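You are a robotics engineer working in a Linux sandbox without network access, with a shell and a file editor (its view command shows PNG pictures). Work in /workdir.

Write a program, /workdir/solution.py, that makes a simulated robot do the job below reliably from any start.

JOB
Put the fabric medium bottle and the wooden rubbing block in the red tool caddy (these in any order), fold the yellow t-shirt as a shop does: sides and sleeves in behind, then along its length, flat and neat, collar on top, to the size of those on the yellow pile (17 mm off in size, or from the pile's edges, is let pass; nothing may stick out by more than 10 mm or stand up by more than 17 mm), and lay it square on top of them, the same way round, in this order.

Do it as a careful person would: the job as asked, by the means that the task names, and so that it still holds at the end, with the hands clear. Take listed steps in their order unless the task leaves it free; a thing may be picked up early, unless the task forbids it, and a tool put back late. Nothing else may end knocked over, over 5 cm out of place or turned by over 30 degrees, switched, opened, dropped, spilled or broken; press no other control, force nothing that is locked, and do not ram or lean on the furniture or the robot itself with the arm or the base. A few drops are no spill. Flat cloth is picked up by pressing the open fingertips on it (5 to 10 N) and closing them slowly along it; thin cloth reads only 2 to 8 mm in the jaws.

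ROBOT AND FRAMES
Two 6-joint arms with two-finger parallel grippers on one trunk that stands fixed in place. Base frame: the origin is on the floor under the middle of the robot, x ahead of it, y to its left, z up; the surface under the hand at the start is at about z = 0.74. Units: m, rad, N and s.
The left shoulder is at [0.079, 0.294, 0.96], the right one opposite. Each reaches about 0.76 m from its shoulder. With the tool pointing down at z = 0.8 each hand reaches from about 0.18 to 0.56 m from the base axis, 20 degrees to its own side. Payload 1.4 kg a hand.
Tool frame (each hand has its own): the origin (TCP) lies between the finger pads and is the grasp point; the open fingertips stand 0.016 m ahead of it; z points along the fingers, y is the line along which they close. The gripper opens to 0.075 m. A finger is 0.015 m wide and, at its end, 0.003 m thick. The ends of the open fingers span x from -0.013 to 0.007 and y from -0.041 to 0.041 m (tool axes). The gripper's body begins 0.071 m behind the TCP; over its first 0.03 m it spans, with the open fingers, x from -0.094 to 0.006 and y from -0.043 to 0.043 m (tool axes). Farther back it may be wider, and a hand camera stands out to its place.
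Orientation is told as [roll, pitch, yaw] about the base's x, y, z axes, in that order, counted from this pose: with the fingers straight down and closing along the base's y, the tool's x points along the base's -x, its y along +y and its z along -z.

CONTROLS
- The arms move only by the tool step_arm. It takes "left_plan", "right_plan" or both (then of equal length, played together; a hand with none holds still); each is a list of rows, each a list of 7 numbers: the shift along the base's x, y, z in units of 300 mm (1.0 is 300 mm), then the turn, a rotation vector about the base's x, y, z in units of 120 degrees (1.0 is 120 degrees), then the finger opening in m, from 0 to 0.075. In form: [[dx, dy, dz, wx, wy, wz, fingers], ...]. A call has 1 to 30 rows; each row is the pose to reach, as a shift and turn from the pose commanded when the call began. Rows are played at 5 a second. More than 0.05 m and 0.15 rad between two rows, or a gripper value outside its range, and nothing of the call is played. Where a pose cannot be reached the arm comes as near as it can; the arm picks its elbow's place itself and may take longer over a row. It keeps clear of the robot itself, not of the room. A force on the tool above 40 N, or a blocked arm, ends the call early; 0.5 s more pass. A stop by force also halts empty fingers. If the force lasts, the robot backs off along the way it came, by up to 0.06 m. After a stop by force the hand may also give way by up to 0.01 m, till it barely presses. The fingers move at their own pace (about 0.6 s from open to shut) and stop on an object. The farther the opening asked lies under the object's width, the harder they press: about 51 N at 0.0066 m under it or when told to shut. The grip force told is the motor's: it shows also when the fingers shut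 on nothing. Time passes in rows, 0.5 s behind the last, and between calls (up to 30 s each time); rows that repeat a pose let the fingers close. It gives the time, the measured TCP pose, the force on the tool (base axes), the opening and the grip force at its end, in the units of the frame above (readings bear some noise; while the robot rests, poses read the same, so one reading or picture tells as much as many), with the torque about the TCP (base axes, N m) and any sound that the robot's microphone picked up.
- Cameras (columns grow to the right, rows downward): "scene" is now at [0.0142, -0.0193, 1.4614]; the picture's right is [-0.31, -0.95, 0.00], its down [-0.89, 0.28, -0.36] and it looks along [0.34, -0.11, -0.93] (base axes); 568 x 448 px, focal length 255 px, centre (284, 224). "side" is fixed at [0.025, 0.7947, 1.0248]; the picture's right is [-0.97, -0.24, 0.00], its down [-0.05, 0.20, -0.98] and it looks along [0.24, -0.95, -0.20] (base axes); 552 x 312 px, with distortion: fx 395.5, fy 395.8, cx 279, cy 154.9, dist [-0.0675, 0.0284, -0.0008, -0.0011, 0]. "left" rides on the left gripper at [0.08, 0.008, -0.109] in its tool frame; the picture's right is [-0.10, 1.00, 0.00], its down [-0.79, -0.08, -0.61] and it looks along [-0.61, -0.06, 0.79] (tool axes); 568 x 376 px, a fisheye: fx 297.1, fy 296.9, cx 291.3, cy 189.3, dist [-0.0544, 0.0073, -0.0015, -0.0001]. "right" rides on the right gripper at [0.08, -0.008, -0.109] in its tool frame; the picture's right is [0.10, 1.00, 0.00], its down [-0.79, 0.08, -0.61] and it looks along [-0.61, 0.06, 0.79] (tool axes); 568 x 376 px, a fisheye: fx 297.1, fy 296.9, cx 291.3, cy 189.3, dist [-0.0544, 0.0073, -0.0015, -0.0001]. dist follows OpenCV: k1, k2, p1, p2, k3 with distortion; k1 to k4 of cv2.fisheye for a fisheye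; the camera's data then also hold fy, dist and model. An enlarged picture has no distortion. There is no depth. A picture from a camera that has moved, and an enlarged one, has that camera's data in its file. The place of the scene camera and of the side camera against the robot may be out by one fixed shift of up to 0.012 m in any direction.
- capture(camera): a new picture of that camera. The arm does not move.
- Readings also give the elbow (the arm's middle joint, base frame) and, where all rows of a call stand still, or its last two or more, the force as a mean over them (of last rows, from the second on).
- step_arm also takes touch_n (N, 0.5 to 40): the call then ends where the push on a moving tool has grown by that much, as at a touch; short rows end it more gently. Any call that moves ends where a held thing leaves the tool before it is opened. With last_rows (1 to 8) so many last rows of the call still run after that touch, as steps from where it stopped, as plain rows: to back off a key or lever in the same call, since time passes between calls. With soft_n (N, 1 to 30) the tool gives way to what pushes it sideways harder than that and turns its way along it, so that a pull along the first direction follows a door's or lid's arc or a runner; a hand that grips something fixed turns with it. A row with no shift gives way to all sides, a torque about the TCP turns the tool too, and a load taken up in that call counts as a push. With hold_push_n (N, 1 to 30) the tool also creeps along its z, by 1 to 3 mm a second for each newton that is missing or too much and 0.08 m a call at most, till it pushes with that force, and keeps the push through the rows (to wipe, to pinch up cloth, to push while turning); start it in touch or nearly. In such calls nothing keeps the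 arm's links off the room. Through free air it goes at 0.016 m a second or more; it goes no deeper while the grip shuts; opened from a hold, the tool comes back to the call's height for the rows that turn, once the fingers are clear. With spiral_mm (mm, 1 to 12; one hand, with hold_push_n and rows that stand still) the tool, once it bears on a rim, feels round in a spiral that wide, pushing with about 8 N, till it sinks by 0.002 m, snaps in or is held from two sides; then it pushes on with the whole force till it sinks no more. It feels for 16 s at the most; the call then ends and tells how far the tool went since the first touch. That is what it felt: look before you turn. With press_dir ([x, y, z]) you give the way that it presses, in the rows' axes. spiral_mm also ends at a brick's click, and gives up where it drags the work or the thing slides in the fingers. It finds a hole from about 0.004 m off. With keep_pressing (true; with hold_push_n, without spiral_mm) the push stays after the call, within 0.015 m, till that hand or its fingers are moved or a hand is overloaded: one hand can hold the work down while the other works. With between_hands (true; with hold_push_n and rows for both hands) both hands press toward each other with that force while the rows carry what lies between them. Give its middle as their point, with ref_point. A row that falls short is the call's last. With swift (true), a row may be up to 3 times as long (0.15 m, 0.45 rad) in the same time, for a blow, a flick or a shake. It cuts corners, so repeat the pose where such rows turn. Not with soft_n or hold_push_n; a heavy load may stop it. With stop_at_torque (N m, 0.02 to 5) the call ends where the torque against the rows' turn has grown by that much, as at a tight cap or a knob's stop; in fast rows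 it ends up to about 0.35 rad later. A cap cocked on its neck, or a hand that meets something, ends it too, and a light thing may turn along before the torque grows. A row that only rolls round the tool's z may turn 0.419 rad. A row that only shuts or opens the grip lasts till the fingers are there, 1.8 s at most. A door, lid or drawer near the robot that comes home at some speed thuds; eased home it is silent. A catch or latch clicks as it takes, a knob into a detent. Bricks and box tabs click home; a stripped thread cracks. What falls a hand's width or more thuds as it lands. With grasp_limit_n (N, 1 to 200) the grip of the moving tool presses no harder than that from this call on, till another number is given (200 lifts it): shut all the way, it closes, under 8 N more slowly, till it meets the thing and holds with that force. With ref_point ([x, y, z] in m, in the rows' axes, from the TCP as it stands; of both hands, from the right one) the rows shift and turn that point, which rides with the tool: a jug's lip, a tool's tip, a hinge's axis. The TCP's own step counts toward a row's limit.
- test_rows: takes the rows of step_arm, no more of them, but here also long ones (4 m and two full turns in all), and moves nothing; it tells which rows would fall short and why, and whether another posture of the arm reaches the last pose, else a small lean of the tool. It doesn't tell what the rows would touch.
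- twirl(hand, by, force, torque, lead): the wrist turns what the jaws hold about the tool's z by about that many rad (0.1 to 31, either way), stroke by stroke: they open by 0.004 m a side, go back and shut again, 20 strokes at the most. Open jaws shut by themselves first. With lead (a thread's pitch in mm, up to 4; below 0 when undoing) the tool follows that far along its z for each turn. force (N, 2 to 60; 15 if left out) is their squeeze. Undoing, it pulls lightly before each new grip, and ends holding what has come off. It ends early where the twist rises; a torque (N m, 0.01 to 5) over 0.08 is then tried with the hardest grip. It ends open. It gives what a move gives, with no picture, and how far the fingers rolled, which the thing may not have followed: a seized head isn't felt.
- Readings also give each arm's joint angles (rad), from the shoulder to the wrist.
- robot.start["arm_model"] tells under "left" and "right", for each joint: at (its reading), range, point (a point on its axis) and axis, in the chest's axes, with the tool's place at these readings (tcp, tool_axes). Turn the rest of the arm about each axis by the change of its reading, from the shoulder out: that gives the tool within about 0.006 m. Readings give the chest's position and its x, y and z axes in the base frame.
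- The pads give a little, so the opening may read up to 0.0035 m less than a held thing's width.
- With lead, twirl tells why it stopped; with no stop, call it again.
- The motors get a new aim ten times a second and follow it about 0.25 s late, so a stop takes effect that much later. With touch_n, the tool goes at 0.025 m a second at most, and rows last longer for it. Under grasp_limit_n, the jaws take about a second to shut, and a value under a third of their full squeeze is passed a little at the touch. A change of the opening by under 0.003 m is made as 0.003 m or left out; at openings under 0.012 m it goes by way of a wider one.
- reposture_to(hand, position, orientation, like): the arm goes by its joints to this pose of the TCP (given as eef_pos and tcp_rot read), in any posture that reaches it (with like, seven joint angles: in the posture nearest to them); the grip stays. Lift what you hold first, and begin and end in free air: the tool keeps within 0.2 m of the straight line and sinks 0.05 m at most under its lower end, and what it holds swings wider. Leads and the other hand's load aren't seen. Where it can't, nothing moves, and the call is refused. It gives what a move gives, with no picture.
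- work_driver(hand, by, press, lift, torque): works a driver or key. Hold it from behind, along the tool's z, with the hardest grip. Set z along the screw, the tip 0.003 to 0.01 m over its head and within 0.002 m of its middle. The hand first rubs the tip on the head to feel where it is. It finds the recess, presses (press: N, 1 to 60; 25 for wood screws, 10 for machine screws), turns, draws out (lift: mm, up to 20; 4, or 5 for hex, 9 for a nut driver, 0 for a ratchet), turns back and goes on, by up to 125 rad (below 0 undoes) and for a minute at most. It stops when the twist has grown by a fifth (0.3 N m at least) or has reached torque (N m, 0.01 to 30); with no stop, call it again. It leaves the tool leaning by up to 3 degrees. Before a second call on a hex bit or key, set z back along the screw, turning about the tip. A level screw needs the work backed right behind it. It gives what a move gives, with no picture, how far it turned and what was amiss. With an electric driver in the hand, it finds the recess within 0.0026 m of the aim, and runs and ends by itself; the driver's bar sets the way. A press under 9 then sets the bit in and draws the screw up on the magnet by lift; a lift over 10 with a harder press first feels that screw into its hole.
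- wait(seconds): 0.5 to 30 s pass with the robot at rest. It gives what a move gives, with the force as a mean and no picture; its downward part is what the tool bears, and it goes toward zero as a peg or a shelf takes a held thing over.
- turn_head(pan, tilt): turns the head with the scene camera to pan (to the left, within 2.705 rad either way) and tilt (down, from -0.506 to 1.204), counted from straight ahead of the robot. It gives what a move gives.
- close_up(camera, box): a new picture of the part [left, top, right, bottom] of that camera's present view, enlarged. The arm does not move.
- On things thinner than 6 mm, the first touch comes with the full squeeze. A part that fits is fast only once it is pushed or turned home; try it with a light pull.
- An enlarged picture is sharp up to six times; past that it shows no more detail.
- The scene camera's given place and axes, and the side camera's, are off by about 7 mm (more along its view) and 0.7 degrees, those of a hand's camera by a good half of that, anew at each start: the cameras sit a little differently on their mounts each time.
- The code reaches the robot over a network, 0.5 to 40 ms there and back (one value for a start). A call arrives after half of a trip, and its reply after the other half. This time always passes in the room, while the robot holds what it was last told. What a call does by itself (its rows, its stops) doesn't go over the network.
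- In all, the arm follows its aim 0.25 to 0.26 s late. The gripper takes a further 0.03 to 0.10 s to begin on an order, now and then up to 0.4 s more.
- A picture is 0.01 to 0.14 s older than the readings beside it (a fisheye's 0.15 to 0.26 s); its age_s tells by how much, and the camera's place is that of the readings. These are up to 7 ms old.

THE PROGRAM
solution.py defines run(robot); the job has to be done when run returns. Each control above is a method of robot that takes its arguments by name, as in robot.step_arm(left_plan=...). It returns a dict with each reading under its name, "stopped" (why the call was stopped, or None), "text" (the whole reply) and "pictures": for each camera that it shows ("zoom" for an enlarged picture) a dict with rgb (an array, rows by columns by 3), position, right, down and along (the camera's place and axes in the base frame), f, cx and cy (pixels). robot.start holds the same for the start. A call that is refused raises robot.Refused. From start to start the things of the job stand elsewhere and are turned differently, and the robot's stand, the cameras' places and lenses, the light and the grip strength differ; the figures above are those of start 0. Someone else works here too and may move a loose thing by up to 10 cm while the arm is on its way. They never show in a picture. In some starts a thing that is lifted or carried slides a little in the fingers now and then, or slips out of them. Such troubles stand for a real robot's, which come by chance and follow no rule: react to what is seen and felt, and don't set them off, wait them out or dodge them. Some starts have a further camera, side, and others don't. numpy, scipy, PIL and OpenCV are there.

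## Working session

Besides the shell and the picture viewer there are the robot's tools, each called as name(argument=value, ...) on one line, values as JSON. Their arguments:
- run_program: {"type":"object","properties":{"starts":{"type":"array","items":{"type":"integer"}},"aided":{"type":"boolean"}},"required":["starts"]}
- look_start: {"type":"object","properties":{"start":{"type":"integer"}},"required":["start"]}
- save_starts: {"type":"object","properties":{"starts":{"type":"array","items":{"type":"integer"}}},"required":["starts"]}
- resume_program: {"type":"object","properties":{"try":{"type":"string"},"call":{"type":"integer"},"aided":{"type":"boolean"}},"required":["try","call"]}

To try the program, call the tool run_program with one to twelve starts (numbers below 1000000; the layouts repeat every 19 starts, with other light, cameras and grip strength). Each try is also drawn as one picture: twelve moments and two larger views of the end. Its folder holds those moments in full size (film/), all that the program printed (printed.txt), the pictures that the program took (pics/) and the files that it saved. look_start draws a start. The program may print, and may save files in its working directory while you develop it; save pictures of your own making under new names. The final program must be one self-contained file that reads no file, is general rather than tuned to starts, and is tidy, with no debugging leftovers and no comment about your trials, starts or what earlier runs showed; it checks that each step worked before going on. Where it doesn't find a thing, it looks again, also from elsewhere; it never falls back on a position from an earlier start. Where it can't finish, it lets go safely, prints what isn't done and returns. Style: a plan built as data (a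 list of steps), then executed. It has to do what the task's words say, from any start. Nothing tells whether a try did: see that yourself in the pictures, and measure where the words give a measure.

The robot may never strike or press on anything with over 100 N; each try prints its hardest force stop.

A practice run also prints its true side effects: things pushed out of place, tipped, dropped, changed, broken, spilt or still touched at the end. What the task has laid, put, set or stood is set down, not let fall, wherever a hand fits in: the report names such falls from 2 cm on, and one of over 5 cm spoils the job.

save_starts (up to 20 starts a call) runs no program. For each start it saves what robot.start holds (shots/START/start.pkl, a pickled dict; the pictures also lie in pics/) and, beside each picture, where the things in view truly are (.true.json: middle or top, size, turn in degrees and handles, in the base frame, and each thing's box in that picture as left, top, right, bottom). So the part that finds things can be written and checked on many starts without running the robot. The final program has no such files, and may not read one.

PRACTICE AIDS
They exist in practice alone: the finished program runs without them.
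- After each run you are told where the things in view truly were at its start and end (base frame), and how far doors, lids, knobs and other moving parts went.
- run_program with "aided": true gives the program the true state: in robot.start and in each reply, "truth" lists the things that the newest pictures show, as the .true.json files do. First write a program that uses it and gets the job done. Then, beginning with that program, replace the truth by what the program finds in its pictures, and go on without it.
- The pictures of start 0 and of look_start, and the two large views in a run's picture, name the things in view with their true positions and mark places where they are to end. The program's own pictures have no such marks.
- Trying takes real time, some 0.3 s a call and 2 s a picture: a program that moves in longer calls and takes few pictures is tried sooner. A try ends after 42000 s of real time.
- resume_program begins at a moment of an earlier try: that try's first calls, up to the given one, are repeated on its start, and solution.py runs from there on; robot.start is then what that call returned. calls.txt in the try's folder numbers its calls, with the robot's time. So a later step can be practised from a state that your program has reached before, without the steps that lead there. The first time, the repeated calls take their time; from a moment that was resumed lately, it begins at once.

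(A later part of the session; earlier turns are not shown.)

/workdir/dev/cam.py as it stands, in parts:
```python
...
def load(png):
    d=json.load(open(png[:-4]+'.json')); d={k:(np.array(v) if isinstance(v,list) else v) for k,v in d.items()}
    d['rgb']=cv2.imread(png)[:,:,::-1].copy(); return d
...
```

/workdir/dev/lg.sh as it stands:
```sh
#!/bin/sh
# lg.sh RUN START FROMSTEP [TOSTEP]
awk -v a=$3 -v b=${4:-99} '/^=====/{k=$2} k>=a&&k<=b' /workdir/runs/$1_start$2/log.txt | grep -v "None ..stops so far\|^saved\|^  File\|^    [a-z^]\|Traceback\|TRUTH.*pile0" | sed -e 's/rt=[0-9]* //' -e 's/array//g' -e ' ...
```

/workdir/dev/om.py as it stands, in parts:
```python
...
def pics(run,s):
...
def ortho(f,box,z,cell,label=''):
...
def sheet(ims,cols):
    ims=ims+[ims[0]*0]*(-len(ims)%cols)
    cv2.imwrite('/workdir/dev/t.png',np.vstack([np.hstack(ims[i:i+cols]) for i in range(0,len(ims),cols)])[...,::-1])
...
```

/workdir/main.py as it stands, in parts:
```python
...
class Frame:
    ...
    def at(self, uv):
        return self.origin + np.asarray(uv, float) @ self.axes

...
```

View /workdir/dev/t1.png

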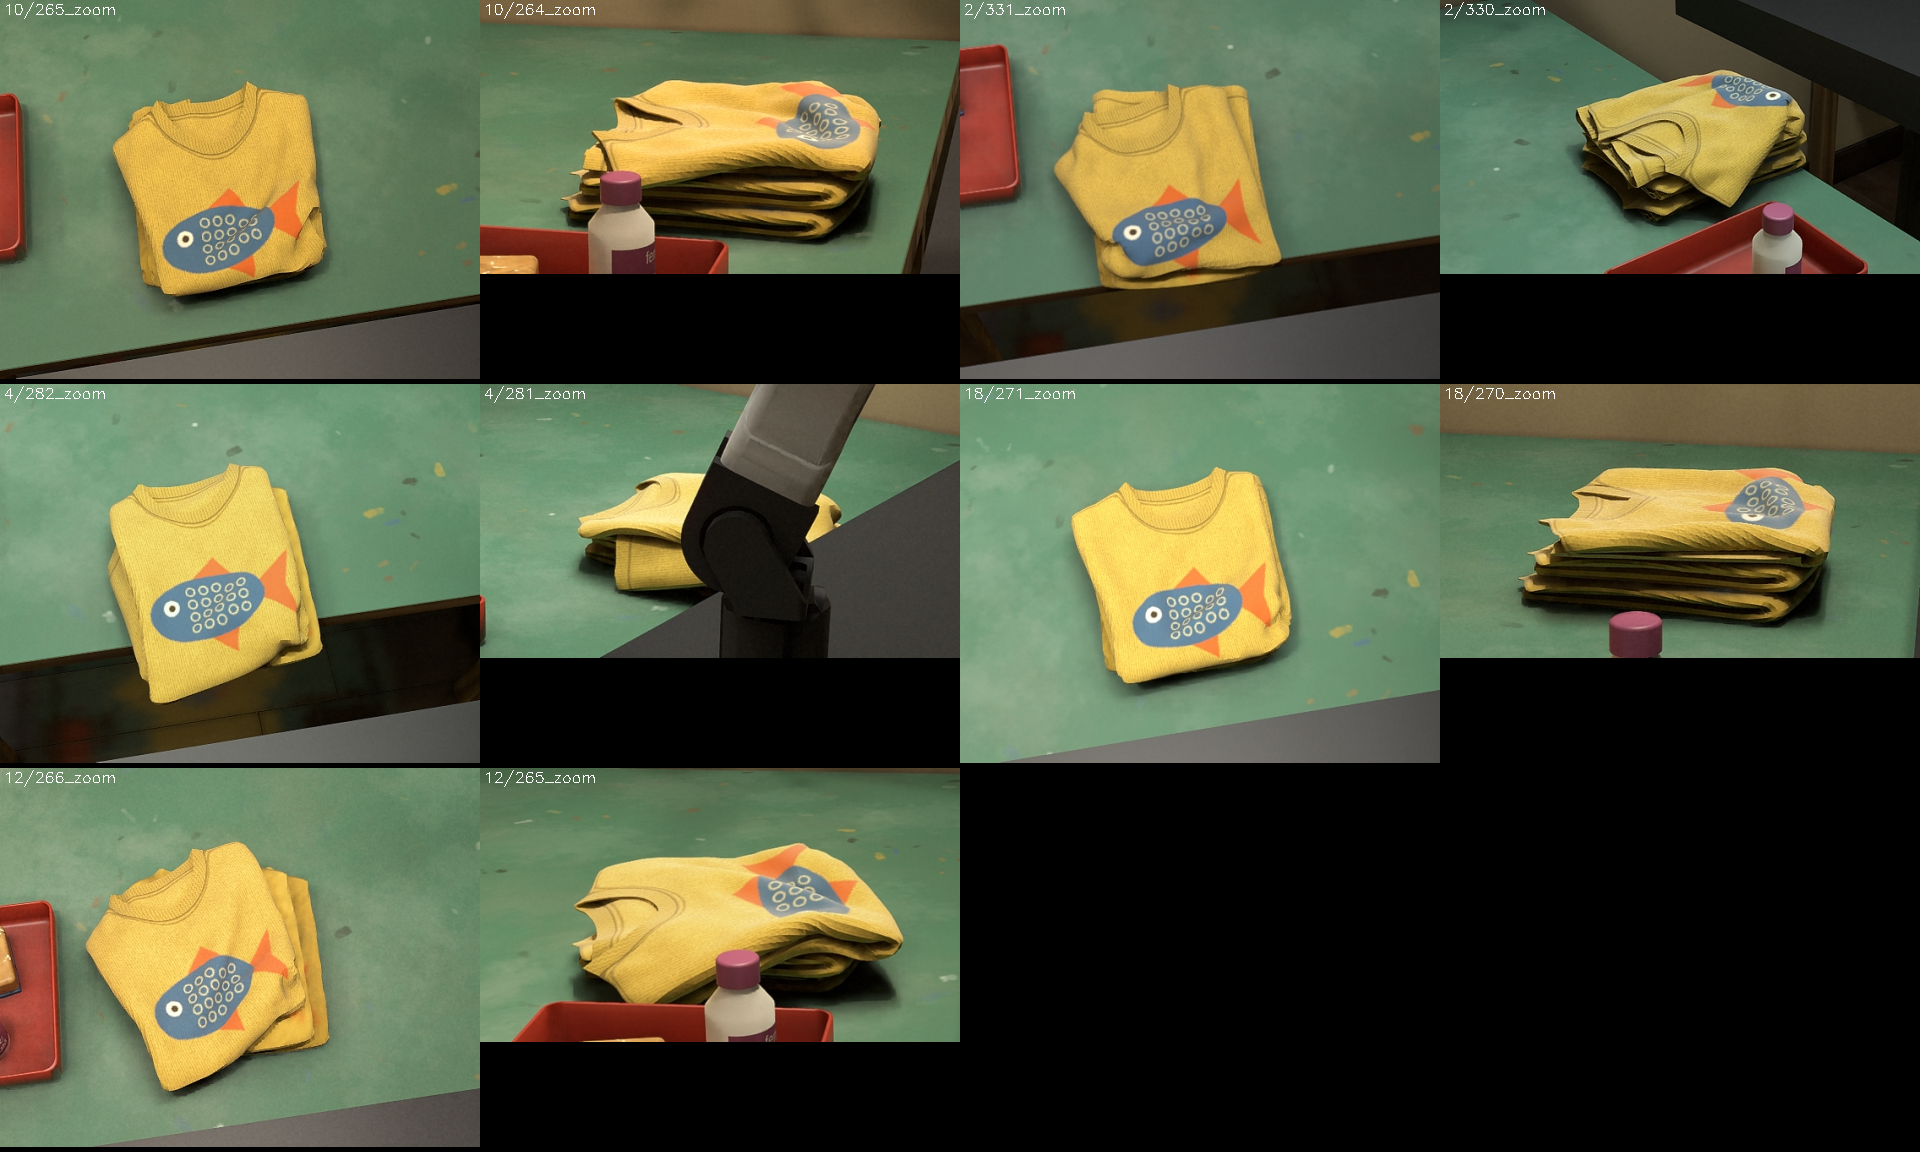

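View /workdir/dev/t.png

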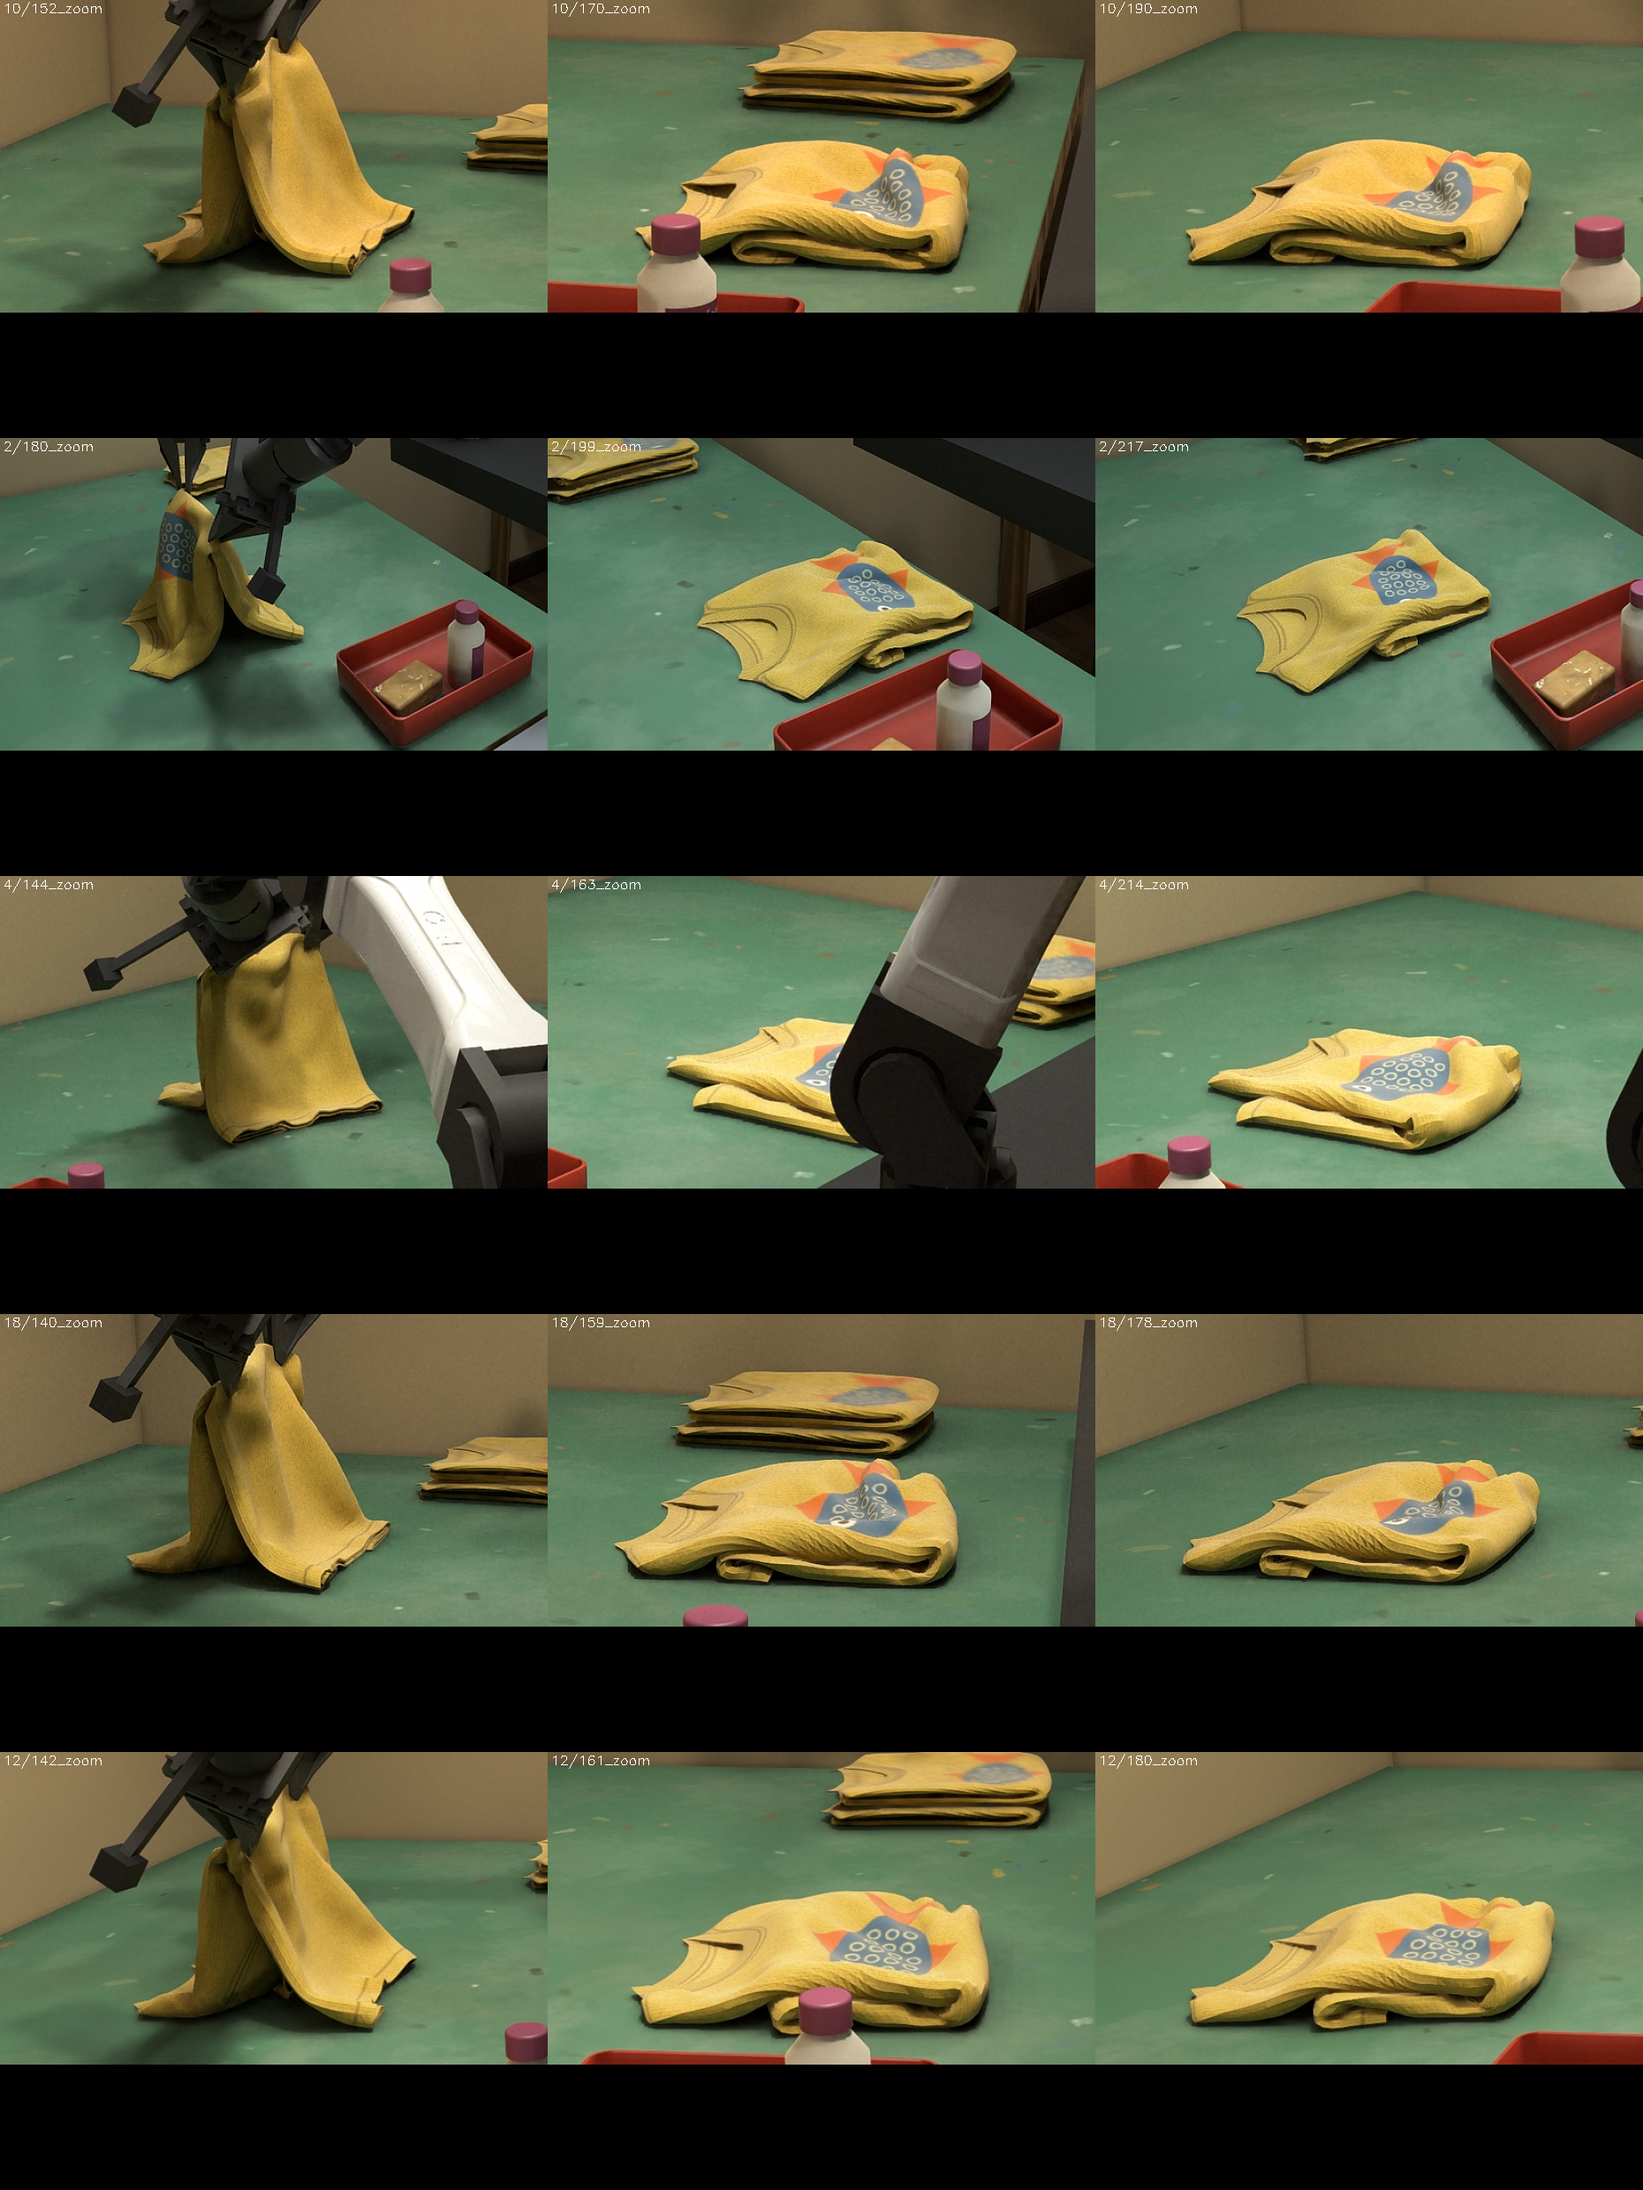

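```bash
cd /workdir; cat dev/om.py; for s in 10 2 4 18 12; do tail -3 runs/035_start$s/log.txt | head -1 | cut -c1-60; grep -h "rt=" runs/035_start$s/log.txt | tail -1 | cut -c1-40; done; W=175 dev/lg.sh 035 12 9 9 | grep -v "touch_down\|press_on" | head -70
```

```text
"""om.py RUN starts pattern(function name in log of close_up) nth box z cell cols: ortho views of the scene close-ups taken by a function in a step"""
import sys,glob,re; sys.path.insert(0,'/workdir/dev'); sys.path.insert(0,'/workdir')
from cam import load
from main import *
def pics(run,s):
    d=f'/workdir/runs/{run}_start{s}'
    ps=sorted(f for f in glob.glob(d+'/pics/*.png') if not f.split('/')[-1].startswith('000'))
    ev=[];tag=None;step=None
    for l in open(d+'/log.txt'):
        if l.startswith('====='): step=l.split()[1]
        if l.startswith('HOOK'): tag=l.split()[1]
        m=re.search(r"rt=\d+ (\S*) (capture|close_up) \{'camera': '(\w+)'",l)
        if m: ev.append((step,tag,*m.groups()))
        if " wait {" in l: tag=None
    return list(zip(ps[len(ps)-len(ev):],ev))
def ortho(f,box,z,cell,label=''):
    p=load(f); v=View(p)
    g=np.stack(np.meshgrid(np.arange(box[1],box[0],-cell),np.arange(box[3],box[2],-cell),indexing='ij'),-1)
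    px=(v.project(raised(g,z))-.5).astype(np.float32)
    im=cv2.remap(np.ascontiguousarray(p['rgb']),px[...,0],px[...,1],cv2.INTER_LINEAR)
    for x in np.arange(np.ceil(box[0]*20)/20,box[1],.05):
        for y in np.arange(np.ceil(box[2]*20)/20,box[3],.05): cv2.circle(im,(int((box[3]-y)/cell),int((box[1]-x)/cell)),1,(255,255,255),-1)
    cv2.putText(im,label,(3,14),0,.5,(255,255,255),1)
    return im
def sheet(ims,cols):
    ims=ims+[ims[0]*0]*(-len(ims)%cols)
    cv2.imwrite('/workdir/dev/t.png',np.vstack([np.hstack(ims[i:i+cols]) for i in range(0,len(ims),cols)])[...,::-1])
if __name__=='__main__':
    run,starts,keys,box,z,cell,cols=sys.argv[1:8]; ims=[]
    for s in starts.split(','):
        P=pics(run,s)
        for key in keys.split(','):   # step number (its first close-up) or hook tag
            f=[p for p,e in P if e[3:]==('close_up','scene') and (e[0]==key and e[1] is None or e[1]==key)]
            if f: ims.append(ortho(f[0],eval(box),float(z),float(cell),f'{s}:{key}'))
    sheet(ims,int(cols))
TRUTH  yellow t-shirt {'centre': [0.299, -0.544, 0.792], 'co
#332 t=None rt=6514 look close_up {'came
TRUTH  yellow t-shirt {'centre': [0.364, -0.683, 0.793], 'co
#386 t=None rt=7774 look close_up {'came
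TRUTH  yellow t-shirt {'centre': [0.363, -0.474, 0.791], 'co
#341 t=None rt=7353 look close_up {'came
TRUTH  yellow t-shirt {'centre': [0.298, -0.489, 0.792], 'co
#342 t=None rt=7135 look close_up {'came
TRUTH  yellow t-shirt {'centre': [0.291, -0.603, 0.789], 'co
#329 t=None rt=7143 look close_up {'came
===== 9 lay the shirt on the pile
#172 look<pile_view close_up
#174 t=203.2 move<approach n=20 L p=[ 0.5199 -0.0466 0.8119] e=[-2 -1 2] lean=[-99 39 3] F=[-8.2, 4.9, 1.2] w=0.0447 g=0.2
#174 t=203.2 move<approach n=20 R p=[ 0.5157 -0.1551 0.8117] e=[1 0 2] lean=[77 36 0] F=[-8.5, -0.2, 0.4] w=0.0449 g=0.0
#175 sight<home_in capture
 > register (([-3.6, 0.2, -0.3, 0.1, 0.9, 0.1]), 382)
#176 sight<home_in capture
 > register (([-2.3, -0.6, 0.5, -0.1, 0. , -0.1]), 446)
#178 t=204.5 move<approach n=2 L p=[ 0.525 -0.047 0.7875] e=[ 1 -3 1] lean=[-99 39 3] F=[-1.5, 1.0, 2.4] w=0.0447 g=0.1
#178 t=204.5 move<approach n=2 R p=[ 0.5102 -0.1531 0.7851] e=[-3 2 -1] lean=[78 36 1] F=[-7.3, 0.0, 2.3] w=0.0449 g=0.0
#182 sight<pinch capture
 > register (([-0.9, -0.3, 0.6, -0. , 0. , -0. ]), 58)
#183 sight<pinch capture
 > register (([ 1.2, -0.4, 0.5, -0. , -0.2, -0. ]), 64)
misses {'left': ([ 0.0033, -0.0022, 0. ]), 'right': ([-0.0002, 0.0038, 0. ])}
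#184 t=208.6 pinch<pinch_across n=1 L p=[ 0.5282 -0.0483 0.7659] e=[ 4 -4 -7] lean=[-99 39 2] F=[1.7, -1.5, -4.0] w=0.0447 g=0.0
#184 t=208.6 pinch<pinch_across n=1 R p=[ 0.5182 -0.152 0.7693] e=[ 5 3 -4] lean=[78 37 -2] F=[1.8, 1.0, -3.6] w=0.0449 g=0.1
#186 t=209.9 move<approach n=3 L p=[ 0.5267 -0.0418 0.7861] e=[6 0 0] lean=[-98 40 1] F=[-9.8, 4.7, 0.1] w=0.0447 g=0.0
#186 t=209.9 move<approach n=3 R p=[ 0.5164 -0.157 0.7874] e=[3 2 1] lean=[77 36 0] F=[-7.7, -1.1, 0.2] w=0.0449 g=0.0
#191 sight<pinch capture
 > register (([-0.2, -0. , 0.2, 0. , 0. , -0. ]), 52)
#192 sight<pinch capture
 > register (([ 1.4, 0.3, 1.4, 0.1, -0.4, 0. ]), 136)
misses {'left': ([0.0004, 0.0009, 0. ]), 'right': ([0.0012, 0.0014, 0. ])}
#193 t=216.1 grip<pinch n=1 L p=[ 0.5278 -0.05 0.7487] e=[ 7 -8 6] lean=[-98 40 2] F=[-8.5, 4.6, 8.1] w=0.0068 g=37.2
#193 t=216.1 grip<pinch n=1 R p=[ 0.5205 -0.153 0.7483] e=[7 6 6] lean=[78 37 -2] F=[-0.8, -1.1, 9.0] w=0.0022 g=57.9
#194 t=217.1 pinch<pinch_across n=2 R p=[ 0.5176 -0.153 0.7783] e=[ 4 6 -4] lean=[78 37 -1] F=[0.4, 0.2, -2.4] w=0.0502 g=0.0
#196 t=218.0 move<approach n=2 R p=[ 0.5176 -0.1511 0.7859] e=[4 8 0] lean=[78 36 0] F=[-7.8, -1.4, 0.4] w=0.0502 g=0.1
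#200 sight<pinch capture
 > register (([ 2.1, -0.2, 1.1, 0. , -0.4, 0. ]), 124)
misses {'left': ([0.0004, 0.0009, 0. ]), 'right': ([-0.0001, 0.0022, 0. ])}
held {'left': ([-0.1984, 0.0508]), 'right': ([-0.1995, -0.051 ])}
#201 t=223.1 grip<pinch n=1 R p=[ 0.5196 -0.1515 0.7479] e=[6 8 6] lean=[78 37 -2] F=[-6.6, 0.0, 9.2] w=0.0026 g=57.8
#203 t=226.5 move<carry_cloth n=13 L p=[ 0.3906 -0.0388 0.8634] e=[-3 2 -7] lean=[-99 38 14] F=[5.7, -4.0, -0.7] w=0.0066 g=37.1
#203 t=226.5 move<carry_cloth n=13 R p=[ 0.3825 -0.1425 0.866 ] e=[-4 4 -4] lean=[ 79 36 -14] F=[5.9, 0.6, -0.4] w=0.0024 g=58.4
#204 look<pile_view close_up
 > register (([ 0.4, 1.7, 0. , -0. , -0. , -0.4]), 448)
DRAWN Frame(origin=([ 0.3561, -0.0919]), angle=np.float64(-3.0295191431742863)) Frame(origin=([ 0.3562, -0.0914]), angle=np.float64(-2.632067071091881))
HOOK over
#205 lay_on_pile close_up
#206 t=227.8 lay_on_pile wait {'seconds': 0.5}
TRUTH over yellow t-shirt {'centre': [0.447, -0.088, 0.805], 'corners': [[0.381, -0.012, 0.874], [0.382, -0.172, 0.86], [0.547, -0.178, 0.748], [0.508, 0.023, 0.747]], 'top_z'
TRUTH over pile {'centre': [0.361, -0.092, 0.771], 'yaw': -92.0, 'tilt': 0}
#208 t=229.5 move<carry_cloth n=5 L p=[ 0.3316 -0.0359 0.8412] e=[ 3 1 -4] lean=[-98 37 9] F=[-0.5, 1.4, 2.5] w=0.0066 g=37.0
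#208 t=229.5 move<carry_cloth n=5 R p=[ 0.3237 -0.1411 0.8441] e=[ 1 2 -1] lean=[78 35 -8] F=[-1.3, -0.9, 3.1] w=0.0024 g=58.1
#209 look<pile_view close_up
 > register (([-0.1, -0.6, 0. , -0. , -0. , 0.2]), 434)
DRAWN Frame(origin=([ 0.3562, -0.0914]), angle=np.float64(-2.632067071091881)) Frame(origin=([ 0.3561, -0.0918]), angle=np.float64(-2.8222599943310085))
HOOK over
#210 lay_on_pile close_up
#211 t=230.9 lay_on_pile wait {'seconds': 0.5}
TRUTH over yellow t-shirt {'centre': [0.399, -0.083, 0.804], 'corners': [[0.32, -0.009, 0.853], [0.322, -0.17, 0.838], [0.509, -0.172, 0.781], [0.473, 0.03, 0.774]], 'top_z': 
TRUTH over pile {'centre': [0.361, -0.092, 0.771], 'yaw': -92.0, 'tilt': 0}
#213 t=232.1 move<carry_cloth n=3 L p=[ 0.3104 -0.0369 0.8009] e=[ 5 0 -3] lean=[-98 37 1] F=[0.8, 1.3, 2.6] w=0.0066 g=36.7
#213 t=232.1 move<carry_cloth n=3 R p=[ 0.3011 -0.1401 0.8034] e=[ 2 2 -1] lean=[78 35 -1] F=[-1.5, 0.2, 3.2] w=0.0024 g=57.7
#214 look<pile_view close_up
 > register (([-0.1, -0.8, -0. , 0. , 0. , 0.1]), 440)
DRAWN Frame(origin=([ 0.3561, -0.0918]), angle=np.float64(-2.8222599943310085)) Frame(origin=([ 0.3561, -0.0917]), angle=np.float64(-2.9329315946985317))
HOOK over
#215 lay_on_pile close_up
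#216 t=233.6 lay_on_pile wait {'seconds': 0.5}
TRUTH over yellow t-shirt {'centre': [0.387, -0.082, 0.793], 'corners': [[0.3, -0.01, 0.797], [0.3, -0.167, 0.796], [0.502, -0.172, 0.793], [0.465, 0.032, 0.78]], 'top_z': 0.8
TRUTH over pile {'centre': [0.361, -0.092, 0.771], 'yaw': -92.0, 'tilt': 0}
#217 look<follow_collar close_up
LAY [ 0.0173 -0.0379] -11.63023818643128
#219 t=234.8 move<carry_cloth n=3 L p=[ 0.2814 -0.0413 0.7939] e=[ 8 -5 -2] lean=[-99 38 2] F=[6.0, -1.7, -0.1] w=0.0066 g=36.6
#219 t=234.8 move<carry_cloth n=3 R p=[ 0.2892 -0.138 0.7943] e=[ 0 3 -2] lean=[78 35 0] F=[5.7, -0.2, -1.4] w=0.0024 g=58.4
#220 look<follow_collar close_up
LAY [ 0.0154 -0.0288] -7.8138603712281824
#222 t=236.0 move<carry_cloth n=3 L p=[ 0.2581 -0.0424 0.7937] e=[ 9 -6 -2] lean=[-99 39 2] F=[4.0, -2.3, -0.6] w=0.0066 g=36.9
```

```bash
cd /workdir; cat > dev/an70.py <<'EOF'
import sys; sys.path[:0]=['/workdir/dev','/workdir']
from om import *
run=sys.argv[1]; ims=[]
for s in sys.argv[2].split(','):
    P=pics(run,s)
    fs=[p for p,e in P if e[0]=='9' and e[3:]==('close_up','scene')]
    pre=[p for p,e in P if e[0]=='7' and e[3:]==('close_up','scene')][-1]
    import pickle
    d=pickle.load(open(f'/workdir/runs/{run}_start{s}/state8.pkl','rb'))
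    x,y=d['pile'].origin; a,b=d['shirt'].at((-.115,0))
    ims.append(ortho(pre,(a-.17,a+.17,b-.15,b+.15),.755,.001,s+' packet'))
    for k in (1,2,3,4,-1):
        ims.append(ortho(fs[k],(x-.14,x+.2,y-.15,y+.15),.79,.001,f'{s} {k}'))
sheet([i[:339,:299] for i in ims],6)
EOF
python3 dev/an70.py 035 10,2,4,18,12
```

```text
(no output)
```

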